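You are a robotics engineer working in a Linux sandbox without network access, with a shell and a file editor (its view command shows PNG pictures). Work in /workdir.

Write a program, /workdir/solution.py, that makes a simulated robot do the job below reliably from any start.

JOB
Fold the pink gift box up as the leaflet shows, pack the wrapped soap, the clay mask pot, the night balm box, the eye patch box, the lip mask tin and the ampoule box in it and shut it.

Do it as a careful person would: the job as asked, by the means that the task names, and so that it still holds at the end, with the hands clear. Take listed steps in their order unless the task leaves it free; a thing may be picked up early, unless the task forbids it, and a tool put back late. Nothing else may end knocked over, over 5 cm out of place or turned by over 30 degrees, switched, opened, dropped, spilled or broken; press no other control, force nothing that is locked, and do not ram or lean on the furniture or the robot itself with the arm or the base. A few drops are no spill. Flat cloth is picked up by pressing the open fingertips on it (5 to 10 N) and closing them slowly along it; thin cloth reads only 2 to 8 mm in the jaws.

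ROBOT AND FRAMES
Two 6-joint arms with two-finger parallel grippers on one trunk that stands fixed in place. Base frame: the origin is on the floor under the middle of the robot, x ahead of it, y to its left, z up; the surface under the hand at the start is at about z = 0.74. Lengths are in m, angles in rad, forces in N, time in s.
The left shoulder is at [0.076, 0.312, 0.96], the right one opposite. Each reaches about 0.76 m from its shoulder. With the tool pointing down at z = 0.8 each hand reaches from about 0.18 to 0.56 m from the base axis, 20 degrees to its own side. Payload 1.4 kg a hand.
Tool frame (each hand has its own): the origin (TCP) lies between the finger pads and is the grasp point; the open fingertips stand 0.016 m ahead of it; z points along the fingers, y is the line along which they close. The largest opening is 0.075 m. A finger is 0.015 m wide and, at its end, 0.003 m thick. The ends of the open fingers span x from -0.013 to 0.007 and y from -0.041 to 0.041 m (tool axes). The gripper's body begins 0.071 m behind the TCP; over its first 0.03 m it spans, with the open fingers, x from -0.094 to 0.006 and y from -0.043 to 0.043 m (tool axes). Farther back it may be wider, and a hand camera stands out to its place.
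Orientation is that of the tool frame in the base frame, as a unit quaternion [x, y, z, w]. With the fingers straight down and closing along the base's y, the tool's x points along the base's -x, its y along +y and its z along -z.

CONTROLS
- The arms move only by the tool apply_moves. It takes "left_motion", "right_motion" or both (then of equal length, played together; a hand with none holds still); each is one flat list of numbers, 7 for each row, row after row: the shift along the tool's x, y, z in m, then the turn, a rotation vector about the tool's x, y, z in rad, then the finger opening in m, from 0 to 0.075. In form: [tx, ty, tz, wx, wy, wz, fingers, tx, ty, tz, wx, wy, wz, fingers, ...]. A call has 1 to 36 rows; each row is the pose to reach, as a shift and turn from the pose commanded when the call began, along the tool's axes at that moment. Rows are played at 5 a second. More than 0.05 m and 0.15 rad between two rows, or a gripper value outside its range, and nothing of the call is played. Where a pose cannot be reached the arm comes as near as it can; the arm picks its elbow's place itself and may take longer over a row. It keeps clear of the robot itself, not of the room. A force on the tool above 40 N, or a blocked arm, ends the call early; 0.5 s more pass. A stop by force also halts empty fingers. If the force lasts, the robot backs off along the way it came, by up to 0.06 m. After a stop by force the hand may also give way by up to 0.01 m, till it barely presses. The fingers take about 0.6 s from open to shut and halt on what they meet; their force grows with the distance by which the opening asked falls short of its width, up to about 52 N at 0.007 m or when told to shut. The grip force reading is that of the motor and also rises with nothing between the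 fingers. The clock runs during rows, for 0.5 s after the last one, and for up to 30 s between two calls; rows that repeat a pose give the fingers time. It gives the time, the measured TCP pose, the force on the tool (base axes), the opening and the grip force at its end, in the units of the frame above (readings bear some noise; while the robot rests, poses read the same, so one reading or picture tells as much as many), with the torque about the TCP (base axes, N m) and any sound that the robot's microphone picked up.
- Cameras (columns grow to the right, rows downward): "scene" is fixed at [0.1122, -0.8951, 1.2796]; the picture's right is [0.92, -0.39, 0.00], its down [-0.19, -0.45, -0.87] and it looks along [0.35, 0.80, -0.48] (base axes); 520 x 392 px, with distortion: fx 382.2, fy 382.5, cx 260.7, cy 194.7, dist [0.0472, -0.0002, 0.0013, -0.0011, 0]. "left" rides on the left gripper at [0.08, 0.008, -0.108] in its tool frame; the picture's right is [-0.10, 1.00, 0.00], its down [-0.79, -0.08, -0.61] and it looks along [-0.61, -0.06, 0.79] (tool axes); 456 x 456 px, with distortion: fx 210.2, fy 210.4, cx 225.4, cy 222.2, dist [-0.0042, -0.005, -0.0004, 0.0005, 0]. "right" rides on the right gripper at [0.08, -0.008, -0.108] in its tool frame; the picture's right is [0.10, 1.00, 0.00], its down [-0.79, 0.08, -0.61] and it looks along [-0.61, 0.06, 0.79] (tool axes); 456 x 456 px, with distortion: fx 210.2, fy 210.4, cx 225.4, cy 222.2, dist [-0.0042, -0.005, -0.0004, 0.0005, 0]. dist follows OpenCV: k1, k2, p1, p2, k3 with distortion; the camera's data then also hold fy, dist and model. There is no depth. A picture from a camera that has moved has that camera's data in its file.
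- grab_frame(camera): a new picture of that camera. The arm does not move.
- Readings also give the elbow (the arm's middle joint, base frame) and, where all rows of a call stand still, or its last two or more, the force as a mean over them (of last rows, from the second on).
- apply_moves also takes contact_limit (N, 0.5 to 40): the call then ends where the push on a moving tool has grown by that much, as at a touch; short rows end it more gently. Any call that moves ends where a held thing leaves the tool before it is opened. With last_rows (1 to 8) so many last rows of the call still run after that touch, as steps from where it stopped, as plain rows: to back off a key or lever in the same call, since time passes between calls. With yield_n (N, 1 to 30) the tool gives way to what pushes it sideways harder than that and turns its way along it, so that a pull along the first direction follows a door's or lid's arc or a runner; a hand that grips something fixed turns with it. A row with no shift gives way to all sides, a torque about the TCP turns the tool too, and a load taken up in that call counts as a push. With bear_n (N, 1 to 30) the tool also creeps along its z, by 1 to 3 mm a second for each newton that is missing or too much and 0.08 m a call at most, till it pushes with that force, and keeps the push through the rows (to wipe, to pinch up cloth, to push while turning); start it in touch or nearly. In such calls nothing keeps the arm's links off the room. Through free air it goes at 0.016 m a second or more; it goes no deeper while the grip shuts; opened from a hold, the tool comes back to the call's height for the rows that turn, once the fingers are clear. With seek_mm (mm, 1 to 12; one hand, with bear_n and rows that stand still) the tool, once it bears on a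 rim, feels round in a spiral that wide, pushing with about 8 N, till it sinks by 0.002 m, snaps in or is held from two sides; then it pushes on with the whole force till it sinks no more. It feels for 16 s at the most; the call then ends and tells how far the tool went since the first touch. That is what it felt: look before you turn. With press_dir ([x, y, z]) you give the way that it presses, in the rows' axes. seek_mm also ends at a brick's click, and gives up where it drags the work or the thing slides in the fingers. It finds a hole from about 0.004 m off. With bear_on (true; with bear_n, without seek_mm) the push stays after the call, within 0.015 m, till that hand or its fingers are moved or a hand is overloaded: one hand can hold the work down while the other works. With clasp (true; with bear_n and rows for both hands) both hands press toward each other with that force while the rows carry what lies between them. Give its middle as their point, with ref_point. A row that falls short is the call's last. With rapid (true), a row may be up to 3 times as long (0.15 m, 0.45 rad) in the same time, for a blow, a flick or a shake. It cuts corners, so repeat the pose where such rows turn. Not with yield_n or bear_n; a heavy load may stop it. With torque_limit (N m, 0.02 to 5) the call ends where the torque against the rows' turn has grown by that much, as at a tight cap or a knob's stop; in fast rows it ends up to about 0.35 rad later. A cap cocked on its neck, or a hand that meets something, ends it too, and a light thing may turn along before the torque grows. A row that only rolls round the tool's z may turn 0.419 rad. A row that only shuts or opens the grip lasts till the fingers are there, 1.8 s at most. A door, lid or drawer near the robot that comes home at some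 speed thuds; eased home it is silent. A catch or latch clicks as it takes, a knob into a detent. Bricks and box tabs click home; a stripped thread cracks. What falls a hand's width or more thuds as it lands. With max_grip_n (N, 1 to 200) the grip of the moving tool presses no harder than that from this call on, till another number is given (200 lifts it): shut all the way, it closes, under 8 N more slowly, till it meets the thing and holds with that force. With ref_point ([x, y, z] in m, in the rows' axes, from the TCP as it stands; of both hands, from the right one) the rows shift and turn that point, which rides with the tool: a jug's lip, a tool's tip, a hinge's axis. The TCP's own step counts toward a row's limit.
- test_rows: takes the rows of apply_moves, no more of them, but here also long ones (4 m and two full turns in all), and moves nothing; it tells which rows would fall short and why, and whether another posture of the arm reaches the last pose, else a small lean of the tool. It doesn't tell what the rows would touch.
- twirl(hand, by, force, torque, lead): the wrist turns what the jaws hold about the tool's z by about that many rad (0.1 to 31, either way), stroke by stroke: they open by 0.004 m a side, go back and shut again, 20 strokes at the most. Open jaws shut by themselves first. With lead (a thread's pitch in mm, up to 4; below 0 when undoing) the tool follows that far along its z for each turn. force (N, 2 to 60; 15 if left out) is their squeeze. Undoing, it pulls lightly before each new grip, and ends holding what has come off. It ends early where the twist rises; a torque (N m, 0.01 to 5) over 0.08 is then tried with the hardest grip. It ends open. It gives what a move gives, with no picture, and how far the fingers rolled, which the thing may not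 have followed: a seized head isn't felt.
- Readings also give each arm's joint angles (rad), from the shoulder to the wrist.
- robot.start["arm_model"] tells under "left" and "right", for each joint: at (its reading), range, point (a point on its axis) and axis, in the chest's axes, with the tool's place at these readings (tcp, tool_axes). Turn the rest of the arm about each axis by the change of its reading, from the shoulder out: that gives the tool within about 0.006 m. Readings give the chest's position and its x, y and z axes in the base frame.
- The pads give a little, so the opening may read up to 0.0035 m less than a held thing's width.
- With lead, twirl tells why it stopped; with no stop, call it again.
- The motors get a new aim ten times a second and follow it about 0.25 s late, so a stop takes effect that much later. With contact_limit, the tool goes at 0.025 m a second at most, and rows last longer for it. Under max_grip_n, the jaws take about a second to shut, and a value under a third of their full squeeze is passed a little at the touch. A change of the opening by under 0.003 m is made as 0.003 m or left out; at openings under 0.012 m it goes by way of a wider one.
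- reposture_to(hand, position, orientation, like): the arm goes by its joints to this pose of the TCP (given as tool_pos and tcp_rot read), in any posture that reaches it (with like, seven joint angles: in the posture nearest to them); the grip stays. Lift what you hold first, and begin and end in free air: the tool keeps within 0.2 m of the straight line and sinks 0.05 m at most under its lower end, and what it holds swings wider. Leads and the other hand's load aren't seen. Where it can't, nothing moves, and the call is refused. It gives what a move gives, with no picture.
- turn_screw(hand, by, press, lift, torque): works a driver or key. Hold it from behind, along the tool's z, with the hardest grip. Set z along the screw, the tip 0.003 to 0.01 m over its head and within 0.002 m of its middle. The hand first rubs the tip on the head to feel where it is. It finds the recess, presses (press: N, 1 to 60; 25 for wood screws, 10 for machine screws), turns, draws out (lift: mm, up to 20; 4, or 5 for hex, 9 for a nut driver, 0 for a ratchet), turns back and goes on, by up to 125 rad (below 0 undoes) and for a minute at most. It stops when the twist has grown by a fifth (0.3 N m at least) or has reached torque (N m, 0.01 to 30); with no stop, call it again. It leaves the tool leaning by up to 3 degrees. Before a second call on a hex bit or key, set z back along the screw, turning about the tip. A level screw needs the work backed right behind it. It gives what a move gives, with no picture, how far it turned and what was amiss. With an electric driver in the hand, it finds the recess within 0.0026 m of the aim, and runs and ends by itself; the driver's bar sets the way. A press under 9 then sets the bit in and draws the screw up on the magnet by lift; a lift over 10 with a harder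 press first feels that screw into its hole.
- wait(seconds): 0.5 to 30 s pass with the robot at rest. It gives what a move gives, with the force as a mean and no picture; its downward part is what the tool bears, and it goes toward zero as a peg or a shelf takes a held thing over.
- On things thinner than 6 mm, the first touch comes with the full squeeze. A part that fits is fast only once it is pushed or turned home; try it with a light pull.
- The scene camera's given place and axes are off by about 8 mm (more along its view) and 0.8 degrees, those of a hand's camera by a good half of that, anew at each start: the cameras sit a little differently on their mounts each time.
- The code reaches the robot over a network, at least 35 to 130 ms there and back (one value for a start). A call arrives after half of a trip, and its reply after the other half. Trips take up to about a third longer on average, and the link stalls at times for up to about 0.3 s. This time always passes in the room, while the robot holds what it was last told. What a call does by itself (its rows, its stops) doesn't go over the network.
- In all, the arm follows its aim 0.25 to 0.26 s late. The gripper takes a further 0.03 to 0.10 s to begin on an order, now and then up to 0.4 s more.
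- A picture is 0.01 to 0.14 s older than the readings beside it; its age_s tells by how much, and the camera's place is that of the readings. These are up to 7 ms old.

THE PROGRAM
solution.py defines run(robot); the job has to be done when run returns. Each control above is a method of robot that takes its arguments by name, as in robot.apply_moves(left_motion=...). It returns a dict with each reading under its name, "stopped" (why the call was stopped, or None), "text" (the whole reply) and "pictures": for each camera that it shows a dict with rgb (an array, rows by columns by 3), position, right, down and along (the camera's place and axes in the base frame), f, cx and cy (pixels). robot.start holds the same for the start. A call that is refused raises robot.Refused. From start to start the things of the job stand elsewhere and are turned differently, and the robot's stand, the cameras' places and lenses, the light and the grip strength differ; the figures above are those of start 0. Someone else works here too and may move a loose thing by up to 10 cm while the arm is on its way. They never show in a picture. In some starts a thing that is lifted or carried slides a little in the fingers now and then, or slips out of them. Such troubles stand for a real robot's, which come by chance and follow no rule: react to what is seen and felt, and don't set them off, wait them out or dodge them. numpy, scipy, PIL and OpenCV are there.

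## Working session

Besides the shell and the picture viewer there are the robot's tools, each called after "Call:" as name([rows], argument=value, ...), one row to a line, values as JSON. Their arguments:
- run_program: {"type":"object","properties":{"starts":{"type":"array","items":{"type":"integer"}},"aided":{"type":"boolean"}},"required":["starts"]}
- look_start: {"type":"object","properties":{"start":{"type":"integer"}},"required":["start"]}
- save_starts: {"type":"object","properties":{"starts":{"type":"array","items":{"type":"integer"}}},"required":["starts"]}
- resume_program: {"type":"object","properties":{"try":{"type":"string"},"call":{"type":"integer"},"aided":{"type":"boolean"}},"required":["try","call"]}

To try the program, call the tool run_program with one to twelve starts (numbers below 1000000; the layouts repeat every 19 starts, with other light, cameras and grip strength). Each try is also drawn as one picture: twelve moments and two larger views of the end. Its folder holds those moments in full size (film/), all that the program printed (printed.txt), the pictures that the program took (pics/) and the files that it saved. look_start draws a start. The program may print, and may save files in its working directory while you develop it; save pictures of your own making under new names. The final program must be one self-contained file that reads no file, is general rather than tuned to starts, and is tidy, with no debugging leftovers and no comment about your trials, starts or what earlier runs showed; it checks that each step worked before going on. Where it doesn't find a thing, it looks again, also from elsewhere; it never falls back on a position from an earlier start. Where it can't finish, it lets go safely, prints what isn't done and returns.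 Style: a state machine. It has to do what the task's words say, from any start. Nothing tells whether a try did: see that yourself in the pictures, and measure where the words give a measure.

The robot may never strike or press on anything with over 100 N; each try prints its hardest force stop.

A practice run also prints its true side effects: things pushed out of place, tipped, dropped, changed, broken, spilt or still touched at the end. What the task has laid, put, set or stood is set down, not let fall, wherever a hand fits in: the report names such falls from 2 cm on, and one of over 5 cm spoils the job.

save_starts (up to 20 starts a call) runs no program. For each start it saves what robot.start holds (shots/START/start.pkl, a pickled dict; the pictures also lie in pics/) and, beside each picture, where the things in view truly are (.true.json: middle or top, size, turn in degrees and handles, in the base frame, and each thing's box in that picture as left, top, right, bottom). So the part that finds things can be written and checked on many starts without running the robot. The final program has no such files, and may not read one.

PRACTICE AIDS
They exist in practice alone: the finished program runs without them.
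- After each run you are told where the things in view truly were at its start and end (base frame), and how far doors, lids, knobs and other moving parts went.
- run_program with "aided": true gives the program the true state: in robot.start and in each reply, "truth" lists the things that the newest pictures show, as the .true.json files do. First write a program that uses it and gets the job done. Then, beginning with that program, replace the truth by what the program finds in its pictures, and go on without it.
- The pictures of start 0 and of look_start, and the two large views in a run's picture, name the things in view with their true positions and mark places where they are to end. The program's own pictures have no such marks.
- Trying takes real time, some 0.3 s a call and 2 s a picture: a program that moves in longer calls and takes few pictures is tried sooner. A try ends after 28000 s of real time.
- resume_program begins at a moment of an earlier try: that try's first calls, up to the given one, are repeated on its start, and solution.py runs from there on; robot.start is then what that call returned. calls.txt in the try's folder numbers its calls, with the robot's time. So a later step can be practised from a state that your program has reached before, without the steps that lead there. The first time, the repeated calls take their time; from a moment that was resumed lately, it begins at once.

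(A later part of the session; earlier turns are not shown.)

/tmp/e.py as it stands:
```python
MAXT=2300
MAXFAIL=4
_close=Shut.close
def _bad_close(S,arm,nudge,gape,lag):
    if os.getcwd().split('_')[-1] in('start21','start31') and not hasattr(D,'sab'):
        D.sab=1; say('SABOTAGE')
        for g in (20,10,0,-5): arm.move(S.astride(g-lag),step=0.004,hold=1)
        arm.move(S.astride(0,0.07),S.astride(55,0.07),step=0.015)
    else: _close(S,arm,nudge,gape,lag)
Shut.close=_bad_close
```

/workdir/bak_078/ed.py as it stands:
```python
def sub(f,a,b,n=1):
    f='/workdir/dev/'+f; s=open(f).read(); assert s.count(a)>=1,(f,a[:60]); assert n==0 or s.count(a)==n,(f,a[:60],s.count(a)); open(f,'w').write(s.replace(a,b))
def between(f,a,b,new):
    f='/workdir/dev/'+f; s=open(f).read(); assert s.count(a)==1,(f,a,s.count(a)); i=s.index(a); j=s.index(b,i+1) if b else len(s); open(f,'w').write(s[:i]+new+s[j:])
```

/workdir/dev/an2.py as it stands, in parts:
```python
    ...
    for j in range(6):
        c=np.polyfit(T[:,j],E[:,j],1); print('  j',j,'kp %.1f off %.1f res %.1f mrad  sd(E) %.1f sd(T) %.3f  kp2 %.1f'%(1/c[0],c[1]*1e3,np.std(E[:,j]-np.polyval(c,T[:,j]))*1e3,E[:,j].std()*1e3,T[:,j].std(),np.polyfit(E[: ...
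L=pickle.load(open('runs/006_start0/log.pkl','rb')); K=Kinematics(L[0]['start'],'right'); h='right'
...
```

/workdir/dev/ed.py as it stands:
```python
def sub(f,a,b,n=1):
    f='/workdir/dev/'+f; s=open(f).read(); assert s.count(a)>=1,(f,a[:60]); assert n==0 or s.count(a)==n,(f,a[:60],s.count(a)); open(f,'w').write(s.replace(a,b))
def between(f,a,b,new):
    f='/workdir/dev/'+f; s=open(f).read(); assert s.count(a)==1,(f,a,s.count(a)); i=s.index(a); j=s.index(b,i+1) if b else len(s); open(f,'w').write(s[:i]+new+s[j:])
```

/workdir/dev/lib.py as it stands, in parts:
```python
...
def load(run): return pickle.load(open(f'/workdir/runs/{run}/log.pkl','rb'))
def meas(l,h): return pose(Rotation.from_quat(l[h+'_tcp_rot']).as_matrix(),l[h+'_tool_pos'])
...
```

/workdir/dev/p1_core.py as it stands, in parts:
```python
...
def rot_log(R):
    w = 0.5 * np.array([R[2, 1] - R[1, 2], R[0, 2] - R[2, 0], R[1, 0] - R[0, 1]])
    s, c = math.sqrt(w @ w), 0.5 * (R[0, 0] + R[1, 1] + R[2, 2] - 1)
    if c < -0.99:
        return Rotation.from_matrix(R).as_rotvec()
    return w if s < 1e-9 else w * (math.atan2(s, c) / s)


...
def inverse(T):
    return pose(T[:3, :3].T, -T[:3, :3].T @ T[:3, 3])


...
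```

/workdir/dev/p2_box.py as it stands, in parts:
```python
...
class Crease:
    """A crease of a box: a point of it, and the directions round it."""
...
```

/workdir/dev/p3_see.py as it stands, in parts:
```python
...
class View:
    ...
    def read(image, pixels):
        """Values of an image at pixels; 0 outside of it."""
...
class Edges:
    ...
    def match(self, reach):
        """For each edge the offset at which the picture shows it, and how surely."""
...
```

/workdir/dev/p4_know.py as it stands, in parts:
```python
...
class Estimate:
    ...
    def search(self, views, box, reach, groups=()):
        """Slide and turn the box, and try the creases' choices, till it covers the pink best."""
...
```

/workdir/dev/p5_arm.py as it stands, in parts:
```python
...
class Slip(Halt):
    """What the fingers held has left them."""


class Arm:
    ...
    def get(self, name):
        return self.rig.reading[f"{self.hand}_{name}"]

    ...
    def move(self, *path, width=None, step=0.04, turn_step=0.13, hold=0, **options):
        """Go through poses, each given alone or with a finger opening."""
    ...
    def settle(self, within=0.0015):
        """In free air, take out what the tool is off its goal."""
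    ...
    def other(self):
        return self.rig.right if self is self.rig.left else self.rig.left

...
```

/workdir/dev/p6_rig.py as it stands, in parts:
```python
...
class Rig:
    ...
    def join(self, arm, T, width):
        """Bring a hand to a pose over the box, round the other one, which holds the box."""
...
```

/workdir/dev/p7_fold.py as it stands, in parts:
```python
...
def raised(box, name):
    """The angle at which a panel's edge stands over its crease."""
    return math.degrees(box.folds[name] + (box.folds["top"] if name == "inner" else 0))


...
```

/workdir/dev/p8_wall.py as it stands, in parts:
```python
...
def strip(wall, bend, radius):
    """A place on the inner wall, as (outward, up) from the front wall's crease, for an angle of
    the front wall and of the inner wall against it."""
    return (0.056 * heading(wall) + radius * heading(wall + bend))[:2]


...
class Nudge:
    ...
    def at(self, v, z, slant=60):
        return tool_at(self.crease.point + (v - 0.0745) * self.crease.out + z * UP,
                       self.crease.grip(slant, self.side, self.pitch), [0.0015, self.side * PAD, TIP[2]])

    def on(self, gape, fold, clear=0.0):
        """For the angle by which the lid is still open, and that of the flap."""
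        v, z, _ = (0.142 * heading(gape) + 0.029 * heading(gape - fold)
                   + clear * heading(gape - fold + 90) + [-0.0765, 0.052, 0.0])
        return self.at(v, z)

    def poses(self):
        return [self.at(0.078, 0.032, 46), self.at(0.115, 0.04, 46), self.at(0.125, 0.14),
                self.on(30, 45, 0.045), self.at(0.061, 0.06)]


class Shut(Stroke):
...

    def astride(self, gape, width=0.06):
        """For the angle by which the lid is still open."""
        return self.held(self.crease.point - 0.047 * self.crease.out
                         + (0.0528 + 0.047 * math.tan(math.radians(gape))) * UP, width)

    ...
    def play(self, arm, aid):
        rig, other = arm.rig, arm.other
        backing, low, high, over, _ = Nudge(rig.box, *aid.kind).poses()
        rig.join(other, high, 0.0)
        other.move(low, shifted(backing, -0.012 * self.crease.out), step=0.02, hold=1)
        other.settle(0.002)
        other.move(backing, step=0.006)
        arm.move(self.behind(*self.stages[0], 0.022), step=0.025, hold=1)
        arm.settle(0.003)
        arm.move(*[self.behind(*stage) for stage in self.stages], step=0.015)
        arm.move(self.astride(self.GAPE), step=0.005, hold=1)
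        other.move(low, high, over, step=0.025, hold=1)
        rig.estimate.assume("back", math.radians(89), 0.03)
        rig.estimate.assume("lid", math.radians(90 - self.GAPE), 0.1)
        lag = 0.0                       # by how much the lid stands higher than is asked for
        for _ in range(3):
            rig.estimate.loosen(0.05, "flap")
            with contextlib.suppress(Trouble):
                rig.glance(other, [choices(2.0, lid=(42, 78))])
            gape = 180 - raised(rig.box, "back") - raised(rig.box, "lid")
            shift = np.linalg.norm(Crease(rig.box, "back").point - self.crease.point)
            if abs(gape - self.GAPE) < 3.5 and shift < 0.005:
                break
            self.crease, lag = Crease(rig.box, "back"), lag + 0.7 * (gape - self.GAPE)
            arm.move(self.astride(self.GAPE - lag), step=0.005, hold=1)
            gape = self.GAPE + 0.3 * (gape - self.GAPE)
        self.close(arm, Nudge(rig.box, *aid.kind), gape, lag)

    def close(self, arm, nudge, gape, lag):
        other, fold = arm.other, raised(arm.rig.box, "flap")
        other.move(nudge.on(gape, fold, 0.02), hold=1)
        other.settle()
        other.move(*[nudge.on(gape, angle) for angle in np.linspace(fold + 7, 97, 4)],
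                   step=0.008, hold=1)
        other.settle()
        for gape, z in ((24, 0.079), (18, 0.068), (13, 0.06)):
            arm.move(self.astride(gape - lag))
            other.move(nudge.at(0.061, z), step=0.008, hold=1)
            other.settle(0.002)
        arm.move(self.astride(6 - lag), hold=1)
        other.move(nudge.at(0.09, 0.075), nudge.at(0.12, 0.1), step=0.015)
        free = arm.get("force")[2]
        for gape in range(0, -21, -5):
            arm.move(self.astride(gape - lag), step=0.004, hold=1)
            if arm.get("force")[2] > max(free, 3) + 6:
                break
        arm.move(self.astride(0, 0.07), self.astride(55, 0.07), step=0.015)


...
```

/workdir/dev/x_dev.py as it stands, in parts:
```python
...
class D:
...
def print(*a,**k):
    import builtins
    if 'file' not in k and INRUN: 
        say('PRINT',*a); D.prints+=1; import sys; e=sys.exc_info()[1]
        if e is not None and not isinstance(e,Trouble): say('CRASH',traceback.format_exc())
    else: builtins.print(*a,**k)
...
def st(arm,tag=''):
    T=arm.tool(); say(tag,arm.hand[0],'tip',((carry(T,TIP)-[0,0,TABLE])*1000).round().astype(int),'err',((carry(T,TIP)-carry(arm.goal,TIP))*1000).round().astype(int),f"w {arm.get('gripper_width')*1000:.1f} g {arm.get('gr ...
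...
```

```bash
cd /workdir; cat dev/at.sh; W=175 dev/at.sh 078_start33 790 835 | sed 's/near=9. far=.. //; s/front=.. top=.. inner=.. //; s/ nfe=.*fbe=..//'
```

```text
#!/bin/bash
# at.sh RUN FROM TO [regex]: the log between two calls
awk -v a=$2 -v b=$3 '{n=substr($1,2)+0} n>=a&&n<=b' /workdir/runs/$1/log.txt | sed -e 's/np\.\(int\|float\)64//g' -e 's/<perform//; s/<play//; s/ tip / /; s/\[ */[/g; s/  */ /g' -e 's/(the readings.*//' | grep -E "${4:-.}" | cut -c1-${W:-150}
#790 SEE deliver amp True | lip -4,-1 | eye -3,0,-0 | cla -4,-1 | wra -0,0,2 | nig -1,-0,-2 | amp -1,0,-3 || amp true uvz [-4 -29 11] yaw 91 tilt 0
#790 TURN pack 11 t=1224
#790 TURN shut 0 t=1224
#790 STROKE Shut ['back', 'lid'] (1, 0)
#791 rise<fly l [399 15 97] err [3 -3 -3] w 64.9 g 0 F [1 0 -4] [413 44 0 y-13 t0] back=26 nbe=92 fbe=94
#792 travel<fly l [261 381 199] err [1 1 -1] w 75.1 g 0 F [4 1 1] [413 44 0 y-13 t0] front=90 top=94 lid=-1 flap=41 nw=88 fw=92 nfe=90
#793 travel<fly r [341 -252 114] err [-3 -1 -3] w 0.0 g 42 F [0 -2 2] [413 44 0 y-13 t0] back=26 lid=-1 flap=41 nw=88 fw=92
#795 GLANCE good True 0.64 at 0.410 0.046 -13 err [-2.9 3.5 -0. ] near 91/90? far 91/90? front 89/90? top 76/94? inner 105/85? back 32/26 lid -7/-1 flap 47/41 nw 90/88 fw 95/9
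#795 STROKE Shut ['back', 'lid'] (1, 0)
#796 travel<join l [439 171 138] err [-1 1 -1] w 0.0 g 39 F [-8 0 -1] [413 44 0 y-13 t0] lid=-1 flap=41 nw=88 fw=92 nfe=90
#797 play l [429 138 29] err [-3 3 -1] w 0.0 g 40 F [-6 1 1] [413 44 0 y-13 t0] flap=41 nfe=90
#798 settle l [434 136 31] err [2 1 0] w 0.0 g 39 F [-8 0 3] [413 44 0 y-13 t0] flap=41 nfe=90
#799 settle l [430 135 30] err [-2 0 -1] w 0.0 g 40 F [4 1 1] [413 44 0 y-13 t0] flap=41 nfe=90
#800 play l [426 123 28] err [-3 0 -3] w 0.0 g 39 F [6 0 -2] [413 44 0 y-13 t0] flap=41 nfe=90
#801 play r [351 -208 60] err [-1 0 -1] w 0.0 g 42 F [-1 0 2] [413 44 0 y-13 t0] far=90 lid=-1 flap=41 fw=92 nfe=90
#802 play r [387 -50 70] err [-9 -30 14] w 75.1 g 0 F [-4 -2 2] [414 47 0 y-13 t0] back=90 lid=7
#803 play r [391 -23 54] err [-5 -2 -2] w 74.8 g 0 F [-4 -4 3] [414 47 0 y-13 t0] back=91 lid=53
#804 play r [398 -5 60] err [-1 0 -3] w 59.8 g 0 F [-3 -3 3] [414 47 0 y-13 t0] back=91 lid=61 flap=44
#805 play l [430 128 156] err [-1 -4 -2] w 0.0 g 39 F [6 -2 -1] [414 47 0 y-13 t0] top=94 back=90 lid=61 flap=44 nw=89 fw=92 nbe=92 fbe=94
#807 GLANCE good True 0.70 at 0.410 0.050 -13 err [-4. 5.3 -0.2] near 91/90? far 91/90? front 89/90? top 75/94 inner 106/85? back 89/90 lid 62/61 flap 47/44 nw 90/89 fw 95/92 
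#808 close<_bad_close l [429 128 132] err [-1 -4 3] w 0.0 g 39 F [-2 0 2] [414 47 0 y-13 t0] top=94 back=90 lid=61 flap=44 nw=89 fw=92 nbe=92 fbe=94
#809 settle<close l [430 131 131] err [0 -1 1] w 0.0 g 39 F [-1 -2 2] [414 47 0 y-13 t0] top=94 back=90 lid=61 flap=44 nw=89 fw=92 nbe=92 fbe=94
#810 close<_bad_close l [423 113 93] err [-2 3 0] w 0.0 g 39 F [-2 2 3] [414 47 0 y-13 t0] back=89 lid=63 flap=88 nbe=92 fbe=94
#811 settle<close l [423 111 91] err [-2 1 -2] w 0.0 g 40 F [-7 3 1] [414 47 0 y-13 t0] back=88 lid=64 flap=92 nbe=92 fbe=94
#812 settle<close l [425 110 92] err [0 0 -1] w 0.0 g 39 F [-7 3 0] [415 47 0 y-13 t0] back=88 lid=64 flap=92 nbe=92 fbe=94
#813 close<_bad_close r [399 -3 57] err [-1 1 0] w 60.2 g 0 F [-2 -4 6] [415 47 0 y-13 t0] back=89 lid=66 flap=90 nbe=92 fbe=94
#814 close<_bad_close l [427 112 79] err [2 0 0] w 0.0 g 39 F [-1 1 3] [414 44 0 y-14 t0] back=86 lid=75 flap=81 nbe=90 fbe=89
#815 settle<close l [427 112 75] err [2 0 -4] w 0.0 g 40 F [5 1 1] [414 44 0 y-14 t0] back=86 lid=76 flap=82 nbe=90 fbe=89
#816 settle<close l [427 112 76] err [1 0 -3] w 0.0 g 39 F [7 -1 -2] [414 44 0 y-14 t0] back=86 lid=76 flap=82 nbe=90 fbe=89
#817 close<_bad_close r [399 -4 50] err [-1 0 0] w 60.2 g 1 F [-2 -2 5] [414 44 0 y-14 t0] back=87 lid=78 flap=77 nbe=90 fbe=89
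#818 close<_bad_close l [427 112 70] err [1 0 2] w 0.0 g 40 F [0 1 3] [414 43 0 y-14 t0] back=87 lid=80 flap=77 nbe=90 fbe=89
#819 settle<close l [426 113 67] err [1 1 0] w 0.0 g 39 F [3 1 2] [413 43 0 y-14 t0] back=87 lid=81 flap=75 nbe=90 fbe=89
#820 close<_bad_close r [398 -4 46] err [-1 0 0] w 60.2 g 1 F [-1 -2 6] [413 43 0 y-14 t0] back=87 lid=82 flap=72 nbe=90 fbe=89
#821 close<_bad_close l [426 113 60] err [1 1 1] w 0.0 g 39 F [-1 4 4] [413 42 0 y-13 t0] back=87 lid=85 flap=63 nbe=90 fbe=90
#822 close<_bad_close r [399 -4 40] err [-1 1 0] w 60.2 g 1 F [-2 -2 6] [413 42 0 y-13 t0] back=90 lid=86 flap=50 nbe=90 fbe=90
#823 close<_bad_close l [439 167 95] err [0 -3 -4] w 0.0 g 39 F [4 0 -1] [413 42 0 y-13 t0] back=90 lid=86 flap=49 nbe=90 fbe=90
#824 close<_bad_close r [398 -3 38] err [-1 1 3] w 60.5 g 3 F [-1 -4 11] [413 42 0 y-13 t0] back=90 lid=86 flap=43 nbe=90 fbe=90
#825 close<_bad_close r [399 -2 37] err [-1 3 6] w 60.9 g 4 F [-3 -6 13] [413 44 0 y-13 t0] back=90 lid=87 flap=39 nbe=90 fbe=90
#826 close<_bad_close r [399 -7 95] err [0 2 -5] w 69.7 g 0 F [1 0 -3] [413 45 0 y-13 t0] back=82 lid=54 flap=42 fw=92 fbe=89
#826 TURN shut 1 t=1276
#827 rise<fly l [438 167 96] err [-1 -2 -4] w 0.0 g 39 F [7 -1 0] [413 45 0 y-13 t0] back=82 lid=54 flap=42 nbe=90 fbe=89
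#828 travel<fly l [261 378 198] err [1 -2 -2] w 75.1 g 0 F [-1 -2 -1] [413 45 0 y-13 t0] far=90 back=82 lid=54 flap=42 nw=88 fw=92 nbe=90 fbe=89
#829 travel<fly r [380 -19 130] err [2 3 -3] w 74.8 g 0 F [4 3 -1] [413 45 0 y-13 t0] near=90 back=82 lid=54 flap=42 nw=88 fw=92 nbe=90 fbe=89
#831 LOOK good True 0.78 at 0.410 0.053 -13 err [-2.4 10.2 -0.2] near 91/90 far 91/90? front 89/90 top 75/94 inner 106/85? back 80/82 lid 53/54 flap 46/42 nw 90/88 fw 95/92? n
#831 STROKE Shut ['back', 'lid'] (1, 0)
#832 travel<fly r [377 -95 123] err [0 -2 -4] w 74.8 g 0 F [1 1 2] [413 45 0 y-13 t0] near=90 front=90 top=94 back=82 lid=54 flap=42 nw=88
#834 GLANCE good True 0.87 at 0.411 0.049 -13 err [-1.3 6.4 -0.4] near 93/90 far 91/90? front 89/90 top 75/94 inner 106/85? back 80/82 lid 53/54 flap 44/42 nw 90/88 fw 95/92? 
#834 STROKE Shut ['back', 'lid'] (1, 0)
#835 travel<join l [443 174 138] err [1 1 -1] w 0.0 g 43 F [-8 0 -2] [413 45 0 y-13 t0] near=90 front=90 top=94 back=82 lid=54 flap=42 nw=88
```

```bash
cd /workdir; cat > dev/shut.py <<'EOF'
import sys,glob,re,math
# per Shut: box v shift, back, lid, flap at the stages of close
for d in sorted(glob.glob('/workdir/runs/'+sys.argv[1]+'*')):
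    o=[];y0=None
    for l in open(d+'/log.txt'):
        w=l.split()
        if len(w)<2: continue
        if w[1]=='TURN':
            if o: print(d.split('_')[-1],' '.join(o)); o=[]
            y0=None; shut=w[2]=='shut'; st={}
        if not shut: continue
        m=re.search(r'\[(-?\d+) (-?\d+) -?\d+ y(-?\d+) t',l)
        for k,v in re.findall(r' (back|lid|flap)=(-?\d+)',l): st[k]=v
        if w[1]=='STROKE' and not any('(' in x for x in o): o.append(w[0]+''.join(w[-2:]))
        if w[1]=='GLANCE':
            e=re.search(r'err \[(.*?)\]',l)[1].split(); o.append('G%s[%s l%s f%s]'%('' if w[3]=='True' else '!',e[1],re.search(r' lid (\S+)',l)[1] if ' lid ' in l else '',re.search(r' flap (\S+)',l)[1]))
        if w[1]=='PRINT': o.append('<'+l.split(': ',1)[-1].strip()[:40]+'>')
        if m and y0 is None: y0=int(m[2])
        if m and w[1].startswith('close') and (w[2]=='l' or len(sys.argv)>2): o.append('%d:%s,%s,%s'%(int(m[2])-y0,st.get('back'),st.get('lid'),st.get('flap')))
        if w[1]=='LOOK' and o and any('G' in x for x in o): o.append('=> '+' '.join(re.findall(r' (?:back|lid) (\S+)',l))); print(d.split('_')[-1],' '.join(o)); o=[]
    if o: print(d.split('_')[-1],' '.join(o))
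EOF
python3 dev/shut.py 078 | grep -v "^start.. <#" | cut -c1-230
```

```text
start21 #1021(1,0) G[4.5 l f46/51] G[3.4 l61/60 f47/51]
start21 #1047(1,0) G[-2.1 l53/48 f42/42] G[4.1 l63/64 f42/42] -2:87,64,42 -2:85,67,85 -5:86,73,84 -6:87,79,79 -7:87,83,70 -8:89,86,53
start21 #1083(1,0) G[5.4 l52/54 f43/42] G[4.4 l64/66 f43/42] 1:86,66,42 1:86,67,83 1:86,74,85 0:86,77,83 0:87,76,85 1:90,81,54
start21 #1123(1,0) G[5. l53/54 f43/42] G[5.1 l66/67 f43/42] G[4.3 l66/66 f44/42] G[4.2 l63/64 f44/42] 0:88,63,42 0:85,67,86 0:86,70,94 0:86,76,96 -1:87,79,96 -1:87,82,94
start22 #859(1,-28) G[8.5 l-3/-1 f59/54] G[3.9 l62/62 f59/54] G[4. l62/61 f59/54] 9:90,61,54 9:88,64,89 9:87,71,92 9:86,76,89 9:87,81,95 9:87,86,92
start23 #948(1,0) G[2.6 l f50/42] G[3.8 l59/58 f50/46] G[4.3 l58/57 f50/46] G[6.4 l63/62 f49/46] 8:90,62,46 8:89,64,81 8:88,73,85 8:87,80,76 8:87,85,61 7:88,88,46
start23 #991(1,0) G[1.6 l59/57 f35/42] G[4.7 l65/66 f36/42] 0:87,65,42 0:86,66,81 0:86,73,87 0:86,76,88 0:86,76,88 0:87,83,93
start26 #1220(1,0) G[4.9 l-6/-1 f43/42] G[-0. l62/62 f43/45] 13:90,62,45 13:86,68,86 12:86,72,92 12:86,76,92 10:87,82,93 10:87,86,92
start27 #1049(1,0) G[5.2 l-6/-1 f48/43] G[4.5 l66/65 f47/46] G[3.4 l62/60 f46/46] G[6.1 l64/63 f46/46] 7:90,63,46 7:88,66,85 7:86,75,78 6:87,83,63 6:87,88,48 6:89,87,44
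start27 #1092(1,0) G[6.2 l52/54 f45/43] G[6. l69/68 f45/43] G[6. l68/68 f44/43] G[5.6 l63/64 f44/43] 1:87,64,43 1:86,65,81 1:86,73,82 0:86,76,86 0:87,75,94 1:90,72,97
start27 #1138(1,0) G[6.2 l77/76 f38/92] G[5.8 l66/67 f38/55] G[7.4 l66/66 f37/55] 7:88,66,55 7:87,68,82 7:86,74,78 7:87,83,60 6:87,86,57 6:90,86,47
start27 #1180(1,-15) G[5.6 l52/54 f45/43] G[5.9 l67/66 f44/43] G[6.6 l67/66 f42/43] G[6.8 l63/64 f43/43] 2:89,64,43 2:88,66,84 2:87,72,87 2:86,76,86 2:89,73,96 7:90,72,97
start27 #1228(1,0) G[6.4 l90/76 f32/92] G[-1.3 l64/65 f31/55] G[2.3 l64/67 f31/55] 13:86,68,55 13:85,68,84 11:86,73,84 10:87,80,76 9:87,85,61 8:88,87,48
start27 #1271(1,0) G[6.6 l53/55 f46/43] G[4.9 l67/67 f45/43] G[4.9 l67/68 f45/43] G[5.4 l64/67 f46/43] 1:87,67,43 1:85,68,81 1:86,71,89 0:86,76,88 0:86,76,92 1:90,72,97
start27 #1318(1,-15) G[5.9 l75/76 f29/92] G[2.2 l64/67 f31/55] 7:85,67,55 7:85,68,86 5:86,74,86 4:87,81,74 1:87,84,66 1:90,86,49 <shut the lid.>
start31 #786(1,0) G[-0.6 l f47/47] G[0.7 l63/61 f47/47] G[1.3 l63/62 f48/47]
start31 #815(1,0) G[-1.6 l52/49 f27/43] G[0.9 l66/66 f28/43] G[1.3 l66/66 f29/43] G[1.4 l66/66 f31/43] 3:86,65,43 3:85,66,81 3:86,70,94 2:86,76,93 2:87,78,94 2:87,83,93
start33 #790(1,0) G[3.5 l-7/-1 f47/41] G[5.3 l62/61 f47/44] 3:90,61,44 3:89,63,88 0:86,75,81 -1:87,80,77 -2:87,85,63 -2:90,86,49
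start33 #831(1,0) G[6.4 l53/54 f44/42] G[5.6 l65/66 f45/42] 2:87,66,42 2:87,66,83 2:86,76,84 2:86,77,83 2:90,73,88 5:88,84,54
start33 #868(1,0) G[6. l54/55 f44/42] G[6.1 l66/66 f45/42] G[6.8 l67/67 f45/42] G[6.3 l65/66 f45/42] 0:87,66,42 0:86,66,83 0:86,72,90 0:86,76,92 0:87,76,93 0:87,83,93
start34 #1004(1,-15) G[1.9 l f48/52] G[1.6 l63/61 f48/52] 4:90,61,52 4:86,68,83 2:86,72,90 2:86,76,91 2:87,75,93 2:87,84,93
start35 #891(1,-28) G[3.8 l-3/-1 f49/53] G[1.9 l63/62 f49/53] 4:90,62,53 4:86,69,87 4:86,71,92 3:86,76,90 3:87,81,97 3:87,84,93
start36 #829(1,0) G[2.3 l-6/-1 f48/42] G[1.7 l60/60 f48/46] -41:90,60,46 -41:86,66,91 -41:86,71,95 -41:86,78,98 -41:87,81,98 -41:87,84,93
start37 #885(1,0) G[7.8 l f52/42] G[6.3 l64/62 f52/45] G[7. l64/62 f51/45] 9:90,62,45 9:89,64,88 9:88,68,93 9:89,73,90 9:88,80,95 9:87,86,92
```

```bash
cd /workdir; cat > /tmp/ed1.py <<'EOF'
exec(open('/workdir/dev/ed.py').read())
sub('p8_wall.py','def astride(self, gape, width=0.06):','def astride(self, gape, width=0.058):')
sub('p8_wall.py','self.on(30, 45, 0.045), self.at(0.061, 0.06)]','self.on(30, 45, 0.045), self.at(0.054, 0.068)]')
sub('p8_wall.py','''            gape = 180 - raised(rig.box, "back") - raised(rig.box, "lid")
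            shift = np.linalg.norm(Crease(rig.box, "back").point - self.crease.point)
            if abs(gape - self.GAPE) < 3.5 and shift < 0.005:
                break
            self.crease, lag = Crease(rig.box, "back"), lag + 0.7 * (gape - self.GAPE)
''','''            gape = 180 - raised(rig.box, "back") - raised(rig.box, "lid")
            before, self.crease = self.crease, Crease(rig.box, "back")
            if abs(gape - self.GAPE) < 3.5 and np.linalg.norm(self.crease.point - before.point) < 0.005:
                break
            lag += 0.7 * (gape - self.GAPE)
''')
sub('p8_wall.py','''        other.move(nudge.on(gape, fold, 0.02), hold=1)
        other.settle()
        other.move(*[nudge.on(gape, angle) for angle in np.linspace(fold + 7, 97, 4)],
                   step=0.008, hold=1)
        other.settle()
        for gape, z in ((24, 0.079), (18, 0.068), (13, 0.06)):
            arm.move(self.astride(gape - lag))
            other.move(nudge.at(0.061, z), step=0.008, hold=1)
''','''        more = 0.002 * np.clip(arm.rig.tries["Shut", "back"] - 2, 0, 2)     # after tries that failed
        other.move(nudge.on(gape, fold, 0.02), hold=1)
        other.settle()
        other.move(*[nudge.on(gape, angle) for angle in np.linspace(fold + 7, 110, 5)],
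                   step=0.008, hold=1)
        other.settle()
        for gape, v, z in ((24, 0.053, 0.079), (18, 0.054, 0.068), (13, 0.058, 0.06)):
            arm.move(self.astride(gape - lag))
            other.move(nudge.at(v - more, z), step=0.008, hold=1)
''')
sub('p8_wall.py','''tries["Shut", "back"]''','''tries["Shut", "back", "lid"]''')
EOF
python3 /tmp/ed1.py; W=150 dev/at.sh 078_start30 545 600 | sed 's/near=.. far=.. //; s/front=.. top=.. inner=.. //; s/ nfe=.*//;s/ nbe=.*//' | head -48
```

```text
#545 back_out<withdraw r [325 -362 67] err [16 4 -5] w 60.0 g 0 F [-1 -1 -3] [417 -154 0 y-1 t0] near=89 flap=1 nw=64
#547 back_out<withdraw r [322 -362 102] err [17 4 -5] w 60.0 g 0 F [-1 0 -2] [417 -154 0 y-1 t0] near=89 flap=1 nw=64
#548 travel<fly r [272 -380 194] err [12 0 -6] w 75.0 g 0 F [-4 1 -2] [417 -154 0 y-1 t0] near=89 flap=1 nw=64
#548 TURN lid_tabs 2 t=921
#549 travel<fly r [391 -322 138] err [9 1 -3] w 75.0 g 0 F [-3 -1 0] [417 -154 0 y-1 t0] near=89 flap=1 nw=64
#551 LOOK good True 0.81 at 0.419 -0.153 -1 err [1.7 2.9 -0.3] near 88/89 far 93/89? front 89/90? top 89/87? inner 92/93? nw 65/64 fw 3/1 nfe 82/90? f
#551 STROKE Clamp ['near wing'] (-1, 12)
#552 travel<fly r [333 -363 83] err [12 4 -4] w 75.0 g 0 F [0 -1 2] [417 -154 0 y-1 t0] near=89 flap=1 nw=64
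#554 GLANCE good True 0.72 at 0.416 -0.155 -1 err [-1.2 1.4 -0.1] near 88/89 far 93/89 front 89/90? top 89/87? inner 92/93? nw 66/64 fw 3/1 nfe 82/90?
#554 STROKE Clamp ['near wing'] (-1, 12)
#555 play r [327 -367 16] err [8 2 -3] w 75.0 g 0 F [-1 1 2] [417 -154 0 y-1 t0] flap=1 nw=64
#556 touch<bear r [345 -365 13] err [12 4 -6] w 75.0 g 0 F [-4 -1 2] [421 -151 0 y1 t0] flap=1 nw=64
#557 settle<touch r [334 -368 16] err [1 1 -2] w 75.0 g 0 F [3 2 -2] [421 -151 0 y1 t0] flap=1 nw=64
#558 settle<touch r [333 -369 17] err [0 0 -1] w 75.0 g 0 F [2 0 -2] [421 -151 0 y1 t0] flap=1 nw=64
#559 touch<bear r [331 -369 11] err [-2 0 3] w 75.0 g 0 F [-2 1 3] [421 -151 0 y1 t0] flap=1 nw=64
#560 bear r [329 -364 6] err [4 -8 4] w 75.0 g 0 F [3 0 5] [421 -151 0 y1 t0] flap=1 nw=64
#561 bear r [329 -364 6] err [3 -8 4] w 74.7 g 0 F [1 1 12] [421 -151 0 y1 t0] flap=1 nw=64
#562 play r [343 -365 1] err [-9 -9 9] w 20.7 g 5 F [-1 5 23] [421 -150 0 y2 t0] flap=1 nw=98
#563 play r [325 -366 15] err [-9 -9 11] w 74.4 g 0 F [3 2 16] [427 -151 0 y2 t0] flap=1 nw=65
#564 lift_off r [336 -366 23] err [10 0 -8] w 75.0 g 0 F [1 0 -3] [429 -151 0 y2 t0] flap=1 nw=65
#565 play r [327 -367 81] err [9 2 -6] w 75.0 g 0 F [4 -1 -1] [429 -151 0 y2 t0] flap=1 nw=65
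#565 TURN lid_tabs 3 t=947
#566 travel<fly r [395 -299 135] err [13 -1 -5] w 75.0 g 0 F [-2 0 -1] [429 -151 0 y2 t0] flap=1 nw=65
#568 LOOK good True 0.86 at 0.430 -0.152 1 err [1.4 1.1 -0.6] near 91/89 far 93/89? front 88/90? top 88/86? inner 91/93? nw 66/65 fw 3/1 nfe 82/90? ff
#568 STROKE Clamp ['near wing'] (-1, 24)
#569 travel<fly r [352 -366 83] err [9 4 -5] w 75.0 g 0 F [0 0 1] [429 -151 0 y2 t0] near=89 flap=1 nw=65
#571 GLANCE good True 0.78 at 0.429 -0.152 2 err [0.3 0.9 -0.4] near 91/89 far 93/89 front 89/90? top 88/86? inner 91/93? nw 66/65 fw 3/1 nfe 82/90? f
#571 STROKE Clamp ['near wing'] (-1, 24)
#572 play r [349 -367 14] err [6 3 -5] w 75.0 g 0 F [-1 0 1] [429 -151 0 y2 t0] flap=1 nw=65
#573 touch<bear r [368 -364 12] err [11 6 -7] w 75.0 g 0 F [-4 -1 1] [433 -147 0 y4 t0] flap=1 nw=65
#574 settle<touch r [356 -369 16] err [-1 0 -3] w 75.0 g 0 F [3 2 -3] [433 -147 0 y4 t0] flap=1 nw=65
#575 settle<touch r [358 -370 19] err [1 0 0] w 75.0 g 0 F [0 1 -3] [433 -147 0 y4 t0] flap=1 nw=65
#576 touch<bear r [357 -371 13] err [1 -1 4] w 75.0 g 0 F [0 1 1] [433 -147 0 y4 t0] flap=1 nw=65
#577 touch<bear r [357 -371 11] err [1 -1 4] w 75.0 g 0 F [-2 0 2] [433 -147 0 y4 t0] flap=1 nw=65
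#578 bear r [355 -368 7] err [8 -14 11] w 75.0 g 0 F [4 0 2] [433 -147 0 y4 t0] flap=1 nw=65
#579 bear r [355 -367 6] err [7 -14 10] w 74.7 g 0 F [-2 -1 11] [433 -147 0 y4 t0] flap=1 nw=65
#580 play r [364 -369 2] err [-10 -16 16] w 21.0 g 4 F [-2 6 20] [432 -147 0 y4 t0] flap=1 nw=100
#581 play r [351 -369 17] err [-4 -15 17] w 74.4 g 0 F [3 1 12] [444 -148 0 y4 t0] flap=1 nw=66
#582 lift_off r [363 -368 26] err [12 1 -6] w 75.0 g 0 F [2 -1 -3] [447 -147 0 y5 t0] flap=1 nw=66
#583 play r [349 -368 81] err [7 3 -7] w 75.0 g 0 F [4 0 -1] [447 -147 0 y5 t0] flap=1 nw=66
#583 TURN lid_tabs 4 t=973
#584 travel<fly r [415 -295 134] err [11 1 -6] w 75.0 g 0 F [-2 1 -2] [447 -147 0 y5 t0] flap=1 nw=66
#586 LOOK good True 0.86 at 0.449 -0.149 4 err [1.8 0.1 -1.2] near 91/89 far 92/89? front 88/90? top 87/86? inner 91/93? nw 67/66 fw 3/1 nfe 82/90? ff
#586 SLIDE by -30 0 -14 haul
#587 travel<fly r [363 -155 98] err [9 0 -5] w 39.9 g 0 F [1 0 2] [447 -147 0 y5 t0] near=89
#588 pin<haul r [365 -155 29] err [11 0 -4] w 39.9 g 0 F [-1 1 2] [447 -147 0 y5 t0] near=89
#589 settle<pin r [355 -155 29] err [1 0 -4] w 39.9 g 0 F [4 1 -2] [447 -147 0 y5 t0] near=89
#590 settle<pin r [356 -154 32] err [2 1 0] w 39.9 g 0 F [2 1 -2] [447 -147 0 y5 t0] near=89
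```

```bash
cd /workdir; W=330 dev/at.sh 078_start30 536 544 | cut -c1-330; cat > /tmp/o.py <<'EOF'
exec(open('/workdir/dev/lib.py').read())
import re
def offs(run):
    L=load(run); out=[]
    for l in open(f'/workdir/runs/{run}/log.txt'):
        m=re.match(r'#(\d+)\s+travel<fly (\w) ',l)
        if m:
            n=int(m[1]); h='left' if m[2]=='l' else 'right'
            if n+1 in L and L[n+1]['last']['time']>0:
                A=L[n+1]['aim'][h] if h+'_motion' not in L[n+1]['last']['text'] else None
                M=meas(L[n]['last'],h); D=inverse(A)@M
                out.append((n,h[0],(M[:3,3]-A[:3,3])*1000,np.degrees(rot_log(M[:3,:3]@A[:3,:3].T)),np.degrees(rot_log(D[:3,:3])),D[:3,3]*1000))
    return out
o=offs('078_start30')
for a,b in ((0,340),(340,540),(540,1011),(1011,1500)):
    for h in 'lr':
        x=[e for e in o if a<e[0]<b and e[1]==h]
        if x: print(a,b,h,len(x),*[np.median([e[k] for e in x],0).round(1) for k in (2,3,4,5)],'sd',*[np.std([e[k] for e in x],0).round(1) for k in (2,3)])
print(load('078_start30')[540]['last']['text'][:900])
EOF
python3 /tmp/o.py
```

```text
#536 play r [295 -365 5] err [0 -2 2] w 18.0 g 0 F [0 1 4] [425 -151 0 y0 t0] near=89 nw=12 nbe=98 fbe=92
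#537 play r [296 -366 5] err [0 -2 2] w 15.0 g 10 F [0 2 2] [425 -152 0 y0 t0] near=89 nw=12 nbe=98 fbe=92
#538 play r [350 -367 33] err [1 -3 3] w 1.2 g 29 F [-3 0 3] [426 -153 0 y0 t0] near=89 flap=1 nw=124 nbe=98 fbe=92
#539 play r [310 -365 34] err [-14 -2 2] w 1.2 g 31 F [-8 8 32] [415 -153 0 y-1 t0] near=89 flap=1 nw=79 nbe=98 fbe=92
#540 play r [312 -367 37] err [-12 -3 6] w 40.2 g 0 F [0 1 1] [417 -154 0 y-1 t0] near=89 flap=1 nw=64 nbe=98 fbe=92
#540 SHORT an: row 1 (row 1: the arm can't take that pose from this posture; short by 0.0 m and 0.052 rad)
#540 PRINT fold the lid's wings and flap: the right hand was stopped: out of reach
#541 let_go<take_turn l [258 378 199] err [-3 0 -4] w 75.0 g 0 F [2 -1 1] [417 -154 0 y-1 t0] near=89 flap=1 nw=64 nbe=98 fbe=92
#542 let_go<take_turn r [322 -364 32] err [10 3 -6] w 60.0 g 0 F [-3 -1 2] [417 -154 0 y-1 t0] near=89 flap=1 nw=64 nbe=98 fbe=92
#543 travel<fly l [256 378 195] err [-4 -2 -5] w 75.0 g 0 F [2 0 1] [417 -154 0 y-1 t0] near=89 flap=1 nw=64 nbe=98 fbe=92
0 340 l 20 [-1.1  0.5  0.8] [ 0.2  0.  -0.1] [-0.1 -0.1  0.2] [ 0.6 -0.7 -2.2] sd [2.6 2.6 2.7] [0.5 0.5 0.6]
0 340 r 29 [-0.4 -0.5 -0.1] [-0.1 -0.   0.4] [ 0.1  0.  -0.4] [ 0.4 -0.5  0.1] sd [1.7 1.5 1.8] [0.3 0.4 0.8]
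340 540 l 8 [-0.8  1.6  0.2] [ 0.3 -0.1  0.5] [-0.3 -0.  -0.5] [-0.   0.8 -0.7] sd [1.6 2.4 2. ] [0.5 0.4 0.5]
340 540 r 21 [ 0.5 -1.3 -1. ] [-1.7  0.6 -1. ] [1.3 0.6 0.3] [ 1.4 -3.4  1.1] sd [6.6 2.7 7.1] [2.3 2.  1.1]
540 1011 l 1 [-3.8 -1.2 -4.3] [-0.1  0.5  0.2] [ 0.1  0.5 -0.2] [ 4.1 -1.   4. ] sd [0. 0. 0.] [0. 0. 0.]
540 1011 r 63 [10.6  1.6 -4.6] [ 0.  -0.   0.6] [ 0.1 -0.1 -0.6] [-0.6 -7.5  4.1] sd [2.2 1.7 1.4] [0.5 0.3 0.7]
1011 1500 l 5 [-0.2  0.7  0.6] [-0.1  0.  -0.3] [-0.1  0.2  0.3] [-0.9  0.8 -0.6] sd [1.8 0.7 0.8] [0.3 0.6 0.6]
1011 1500 r 65 [-4.  -1.9 -5.3] [-0.6  3.7  0.3] [ 0.5  0.6 -0.3] [-0.3 -1.3  5.2] sd [5.1 1.4 5.2] [0.4 1.9 0.9]
time: 911.5
left_tool_pos: [0.2628, 0.378, 0.9609]
left_tcp_rot: [-0.027, 0.999, 0.0, 0.033]
left_force: [1.1, 0.5, -0.1]
left_mean force: [1.05, 0.29, -0.23]
left_ft_torque: [-0.03, -0.05, 0.03]
left_gripper_width: 0.075
left_grip_force: 0.0
left_joint angles: [-0.328, -0.105, 0.0, 1.991, 1.19, 1.552, -0.272]
left_elbow: [0.0529, 0.2982, 1.223]
right_tool_pos: [0.3081, -0.3649, 0.7886]
right_tcp_rot: [-0.689, 0.718, -0.076, 0.069]
right_force: [-0.3, 1.3, 1.2]
right_mean force: [-0.86, 0.94, 0.84]
right_ft_torque: [0.05, -0.01, -0.01]
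right_gripper_width: 0.0402
right_grip_force: 0.1
right_joint angles: [-0.087, 0.101, 0.0, 2.62, 0.215, 1.566, -1.616]
right_elbow: [0.1069, -0.304, 1.2232]
right hand out of reach, approached as far as the arm can: row 1 (row 1: the arm can't take that pose from this posture; short by 0.0 m and 0.052 rad)
right joints allow a turn about the tool's z of: [
```

```bash
cd /workdir; cat > /tmp/o.py <<'EOF'
exec(open('/workdir/dev/lib.py').read())
import re
def lever(p):
    H=np.eye(6); H[:3,3:]=np.cross(p,np.eye(3)); return H
for d in sorted(glob.glob('/workdir/runs/07[78]_start*')):
    run=d.split('/')[-1]; L=load(run); ev=[]; tr=[]; who={}
    for l in open(d+'/log.txt'):
        m=re.match(r'#(\d+)\s+(\S+) ([lr]) tip',l)
        if m: who[int(m[1])]=(m[2],m[3])
        if m and m[2].startswith('travel'): tr.append((int(m[1]),m[3]))
        m=re.match(r'#(\d+) (STOP|SHORT) (.*)',l)
        if m: ev.append((int(m[1]),m[2],m[3]))
    for i,(n,kind,txt) in enumerate(ev):
        end=ev[i+1][0] if i+1<len(ev) else max(L)
        for h in ('left','right'):
            if kind=='SHORT' and h[0]!=who[n][1]: continue
            p0=meas(L[n]['last'],h)[:3,3]; A=[];b=[]
            for k,hh in tr:
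                if hh==h[0] and n<k<min(end,n+150) and k+1 in L:
                    # aim logged with call k is the one before the call; with k+1 the one after it
                    a=L[k+1]['aim'][h]; M=meas(L[k]['last'],h); W=np.repeat([1/0.002,1/0.009],3)
                    A.append(W[:,None]*lever(a[:3,3]-p0)); b.append(W*np.r_[M[:3,3]-a[:3,3],rot_log(M[:3,:3]@a[:3,:3].T)])
            if len(A)<3: continue
            g=np.linalg.lstsq(np.vstack(A),np.concatenate(b),rcond=None)[0]; res=np.sqrt(np.mean((np.vstack(A)@g-np.concatenate(b))**2))
            F=np.round(L[n]['last'][h+'_force']).astype(int)
            print(run[1:3],run[9:],n,who[n][0][:10],who[n][1],'left' if 'left the' in L[n]['last']['text'] else kind,h[0],len(A),(g[:3]*1000).round().astype(int),np.degrees(g[3:]).round(1),'res %.1f'%res,'F',F)
EOF
python3 /tmp/o.py | sed 's/  */ /g; s/\[ /[/g' > /tmp/o.txt; wc -l /tmp/o.txt; head -70 /tmp/o.txt
```

```text
75 /tmp/o.txt
77 0 421 fold<play l left l 3 [1 1 -2] [0.4 -0.1 0. ] res 0.6 F [-1 1 2]
77 0 421 fold<play l left r 10 [-2 -2 -3] [-0.7 0.6 -0.2] res 0.9 F [-1 0 4]
77 0 525 play<perfo r left r 14 [-2 0 -2] [-0.1 0.7 -0.1] res 0.9 F [-2 -1 8]
77 0 641 play<perfo r STOP l 12 [0 1 0] [-0. 0.1 -0.1] res 0.9 F [0 -1 0]
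77 0 641 play<perfo r STOP r 18 [-9 1 -7] [0.3 2.3 0.3] res 0.9 F [-5 2 11]
77 1 485 fold<play l left r 3 [-1 -1 -3] [-0.5 0.3 0.2] res 0.9 F [-2 -2 4]
77 1 524 play<perfo l SHORT l 3 [-2 3 3] [0.9 -0.2 -0.2] res 0.7 F [0 -2 -3]
77 1 619 play<perfo l SHORT l 3 [1 5 1] [0.7 -0. 0.4] res 0.8 F [0 0 -2]
77 1 772 play<perfo r left l 13 [-1 1 1] [0. 0.1 0. ] res 0.8 F [0 0 1]
77 1 772 play<perfo r left r 17 [1 0 -3] [0.4 -0.3 -0.1] res 0.9 F [1 1 4]
77 10 37 bite<play r STOP l 4 [1 1 0] [0.2 -0.1 -0.1] res 0.8 F [1 0 0]
77 10 37 bite<play r STOP r 15 [-1 -3 -3] [-0.7 0.1 -0.1] res 1.0 F [-4 0 5]
77 10 356 play<perfo r left l 3 [-2 1 -2] [0.3 0.4 -0. ] res 0.8 F [1 0 5]
77 10 356 play<perfo r left r 6 [0 1 -1] [0.1 0.1 -0.1] res 0.9 F [3 -1 -1]
77 10 422 press<play r STOP l 8 [0 1 1] [0.2 0. 0. ] res 0.8 F [1 1 0]
77 10 422 press<play r STOP r 13 [-4 -3 -6] [-1.5 1.3 -0.5] res 0.9 F [0 1 2]
77 10 564 fold<play l STOP l 6 [1 4 -7] [0.7 -0.3 0.2] res 0.8 F [0 0 6]
77 10 564 fold<play l STOP r 4 [-3 -1 -4] [-0.8 0.5 -0.2] res 0.8 F [-2 -2 6]
77 10 640 unpin<perf r SHORT r 18 [-2 -2 2] [-0.4 0. -0.3] res 0.9 F [7 3 0]
77 11 455 fold<play l left l 3 [0 2 -2] [0.6 -0. 0.1] res 0.8 F [4 -3 2]
77 11 455 fold<play l left r 17 [-1 -1 -3] [-0.6 0.3 -0.1] res 1.0 F [0 -1 4]
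77 12 557 play<perfo r STOP r 5 [-3 2 -1] [-0.3 0.5 -0.1] res 0.8 F [-5 -3 14]
77 12 588 play<perfo r STOP r 21 [-4 1 -2] [0.6 0.8 -0.3] res 0.9 F [0 0 5]
77 12 901 take<fetch l left l 14 [0 -1 0] [-0.1 0.2 -0. ] res 1.1 F [0 0 0]
77 12 901 take<fetch l left r 5 [0 -1 0] [-0. 0.3 -0.1] res 0.9 F [-2 -1 0]
77 13 413 fold<play l left l 3 [0 1 1] [0.1 -0.2 -0.3] res 0.7 F [-1 0 0]
77 13 413 fold<play l left r 8 [-3 0 -4] [-0.6 0.3 0.3] res 0.9 F [1 -2 5]
77 13 547 play<perfo l left r 21 [0 0 0] [0. 0.1 -0.1] res 0.9 F [0 2 1]
77 2 437 fold<play l left l 5 [1 2 -2] [0.3 -0.1 -0.1] res 1.0 F [0 1 2]
77 2 437 fold<play l left r 17 [-2 -2 -3] [-0.6 0.6 -0. ] res 1.0 F [-2 -2 6]
77 3 72 press<play r STOP r 3 [-8 -2 -9] [-0.3 2.8 0.1] res 0.9 F [-2 2 2]
77 3 99 press<play r STOP r 5 [-8 -1 -9] [0.2 2.6 0.3] res 0.8 F [0 0 2]
77 3 134 press<play r STOP l 5 [-1 1 1] [0.1 0. -0.1] res 0.8 F [-1 0 -1]
77 3 134 press<play r STOP r 12 [-7 -1 -9] [0. 2.4 0.1] res 0.8 F [0 1 3]
77 3 241 play<perfo r left l 9 [-2 2 -3] [0.5 0.8 -0.3] res 0.8 F [-2 0 5]
77 3 241 play<perfo r left r 16 [0 -1 -1] [0.1 0.2 0.4] res 0.9 F [2 1 1]
77 3 538 fold<play l left l 6 [-1 3 -4] [0.6 0.1 -0.1] res 0.7 F [-1 1 2]
77 3 538 fold<play l left r 12 [-2 -1 -2] [-0.5 0.5 0.1] res 1.0 F [-1 -2 6]
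77 6 405 press<play r STOP l 7 [0 2 1] [0.4 0.2 -0.2] res 0.9 F [0 0 0]
77 6 405 press<play r STOP r 15 [-1 -3 -6] [-1.6 0.8 -0.9] res 1.0 F [0 0 6]
77 8 1194 pin<haul r STOP r 5 [-6 -10 -8] [-3. 1.7 -0.3] res 0.8 F [1 1 2]
77 8 1209 pin<haul r STOP r 3 [-1 -3 -3] [-1.3 -0.1 0.2] res 1.0 F [4 1 4]
78 21 751 play<perfo r SHORT r 6 [-11 3 -6] [0.1 -0.3 0.1] res 0.8 F [-6 0 0]
78 21 779 play<perfo r left l 14 [-1 0 0] [-0. 0.1 -0. ] res 0.9 F [0 0 0]
78 21 779 play<perfo r left r 12 [-3 -1 -4] [0. 0.6 0.1] res 0.9 F [1 1 7]
78 22 533 play<perfo r left r 19 [-1 0 -1] [-0.1 0.3 -0.1] res 0.9 F [-1 0 2]
78 26 115 bite<play r STOP l 6 [0 1 0] [0.1 0. -0.1] res 0.9 F [0 0 0]
78 26 115 bite<play r STOP r 15 [-2 1 -4] [0.4 0.6 -0.1] res 0.9 F [-3 0 4]
78 26 249 play<perfo r left l 9 [-2 3 -3] [0.6 0.7 -0.3] res 0.7 F [-1 0 4]
78 26 249 play<perfo r left r 18 [0 0 -1] [0. 0.2 0.5] res 0.9 F [2 0 0]
78 26 1014 settle<tak r SHORT r 31 [0 -3 -5] [-0.2 0.4 -0. ] res 1.3 F [-4 -2 4]
78 27 202 play<perfo r left l 10 [-4 1 -3] [0.1 1. -0.6] res 1.0 F [0 0 5]
78 27 202 play<perfo r left r 15 [0 0 -1] [0. 0.2 0. ] res 0.8 F [0 -1 0]
78 27 464 bear<latch r STOP l 6 [1 3 -1] [0.3 -0.2 -0.1] res 0.8 F [1 -1 0]
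78 27 464 bear<latch r STOP r 10 [-4 -6 -8] [-1.5 1. -0.1] res 0.9 F [2 1 9]
78 30 193 back_out<w l SHORT l 11 [-1 2 1] [0.4 0.4 0.2] res 0.9 F [2 0 -3]
78 30 340 press<play r STOP l 8 [-1 1 1] [-0. 0.1 0. ] res 1.0 F [0 0 0]
78 30 340 press<play r STOP r 17 [6 -7 -12] [-3.2 -0.7 -0.9] res 3.2 F [-1 2 2]
78 30 466 fold<play l left l 3 [1 2 -1] [0.6 -0.2 0. ] res 0.8 F [-1 2 3]
78 30 466 fold<play l left r 7 [-3 -1 -2] [-0.5 0.5 0.1] res 1.0 F [-2 -2 4]
78 30 540 play<perfo r SHORT r 21 [11 2 -4] [0.1 0. 0.1] res 0.9 F [0 1 1]
78 30 1011 press<play r STOP r 25 [-14 -4 -13] [-0.5 3.8 -0.3] res 0.9 F [1 0 0]
78 31 422 fold<play l left l 3 [1 3 -2] [0.2 0. -0.1] res 0.7 F [0 1 1]
78 31 422 fold<play l left r 19 [-2 -2 -3] [-0.8 0.6 -0.2] res 0.8 F [-1 -1 4]
78 34 664 play<perfo r left l 9 [-1 0 0] [-0. -0. 0.1] res 1.0 F [0 1 1]
78 34 664 play<perfo r left r 12 [0 0 -2] [0.2 0.1 0.1] res 0.9 F [0 0 3]
78 34 880 settle<tak r STOP l 12 [0 1 0] [0.4 0.2 -0. ] res 1.1 F [1 0 -1]
78 34 880 settle<tak r STOP r 13 [-2 -2 -5] [-0.3 0.7 -0.2] res 1.5 F [-2 6 16]
78 36 411 fold<play l left l 5 [-2 1 -3] [0.3 0.3 -0.1] res 1.1 F [0 0 1]
78 36 411 fold<play l left r 16 [-2 -2 -3] [-0.7 0.6 -0.2] res 1.0 F [-2 -2 5]
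```

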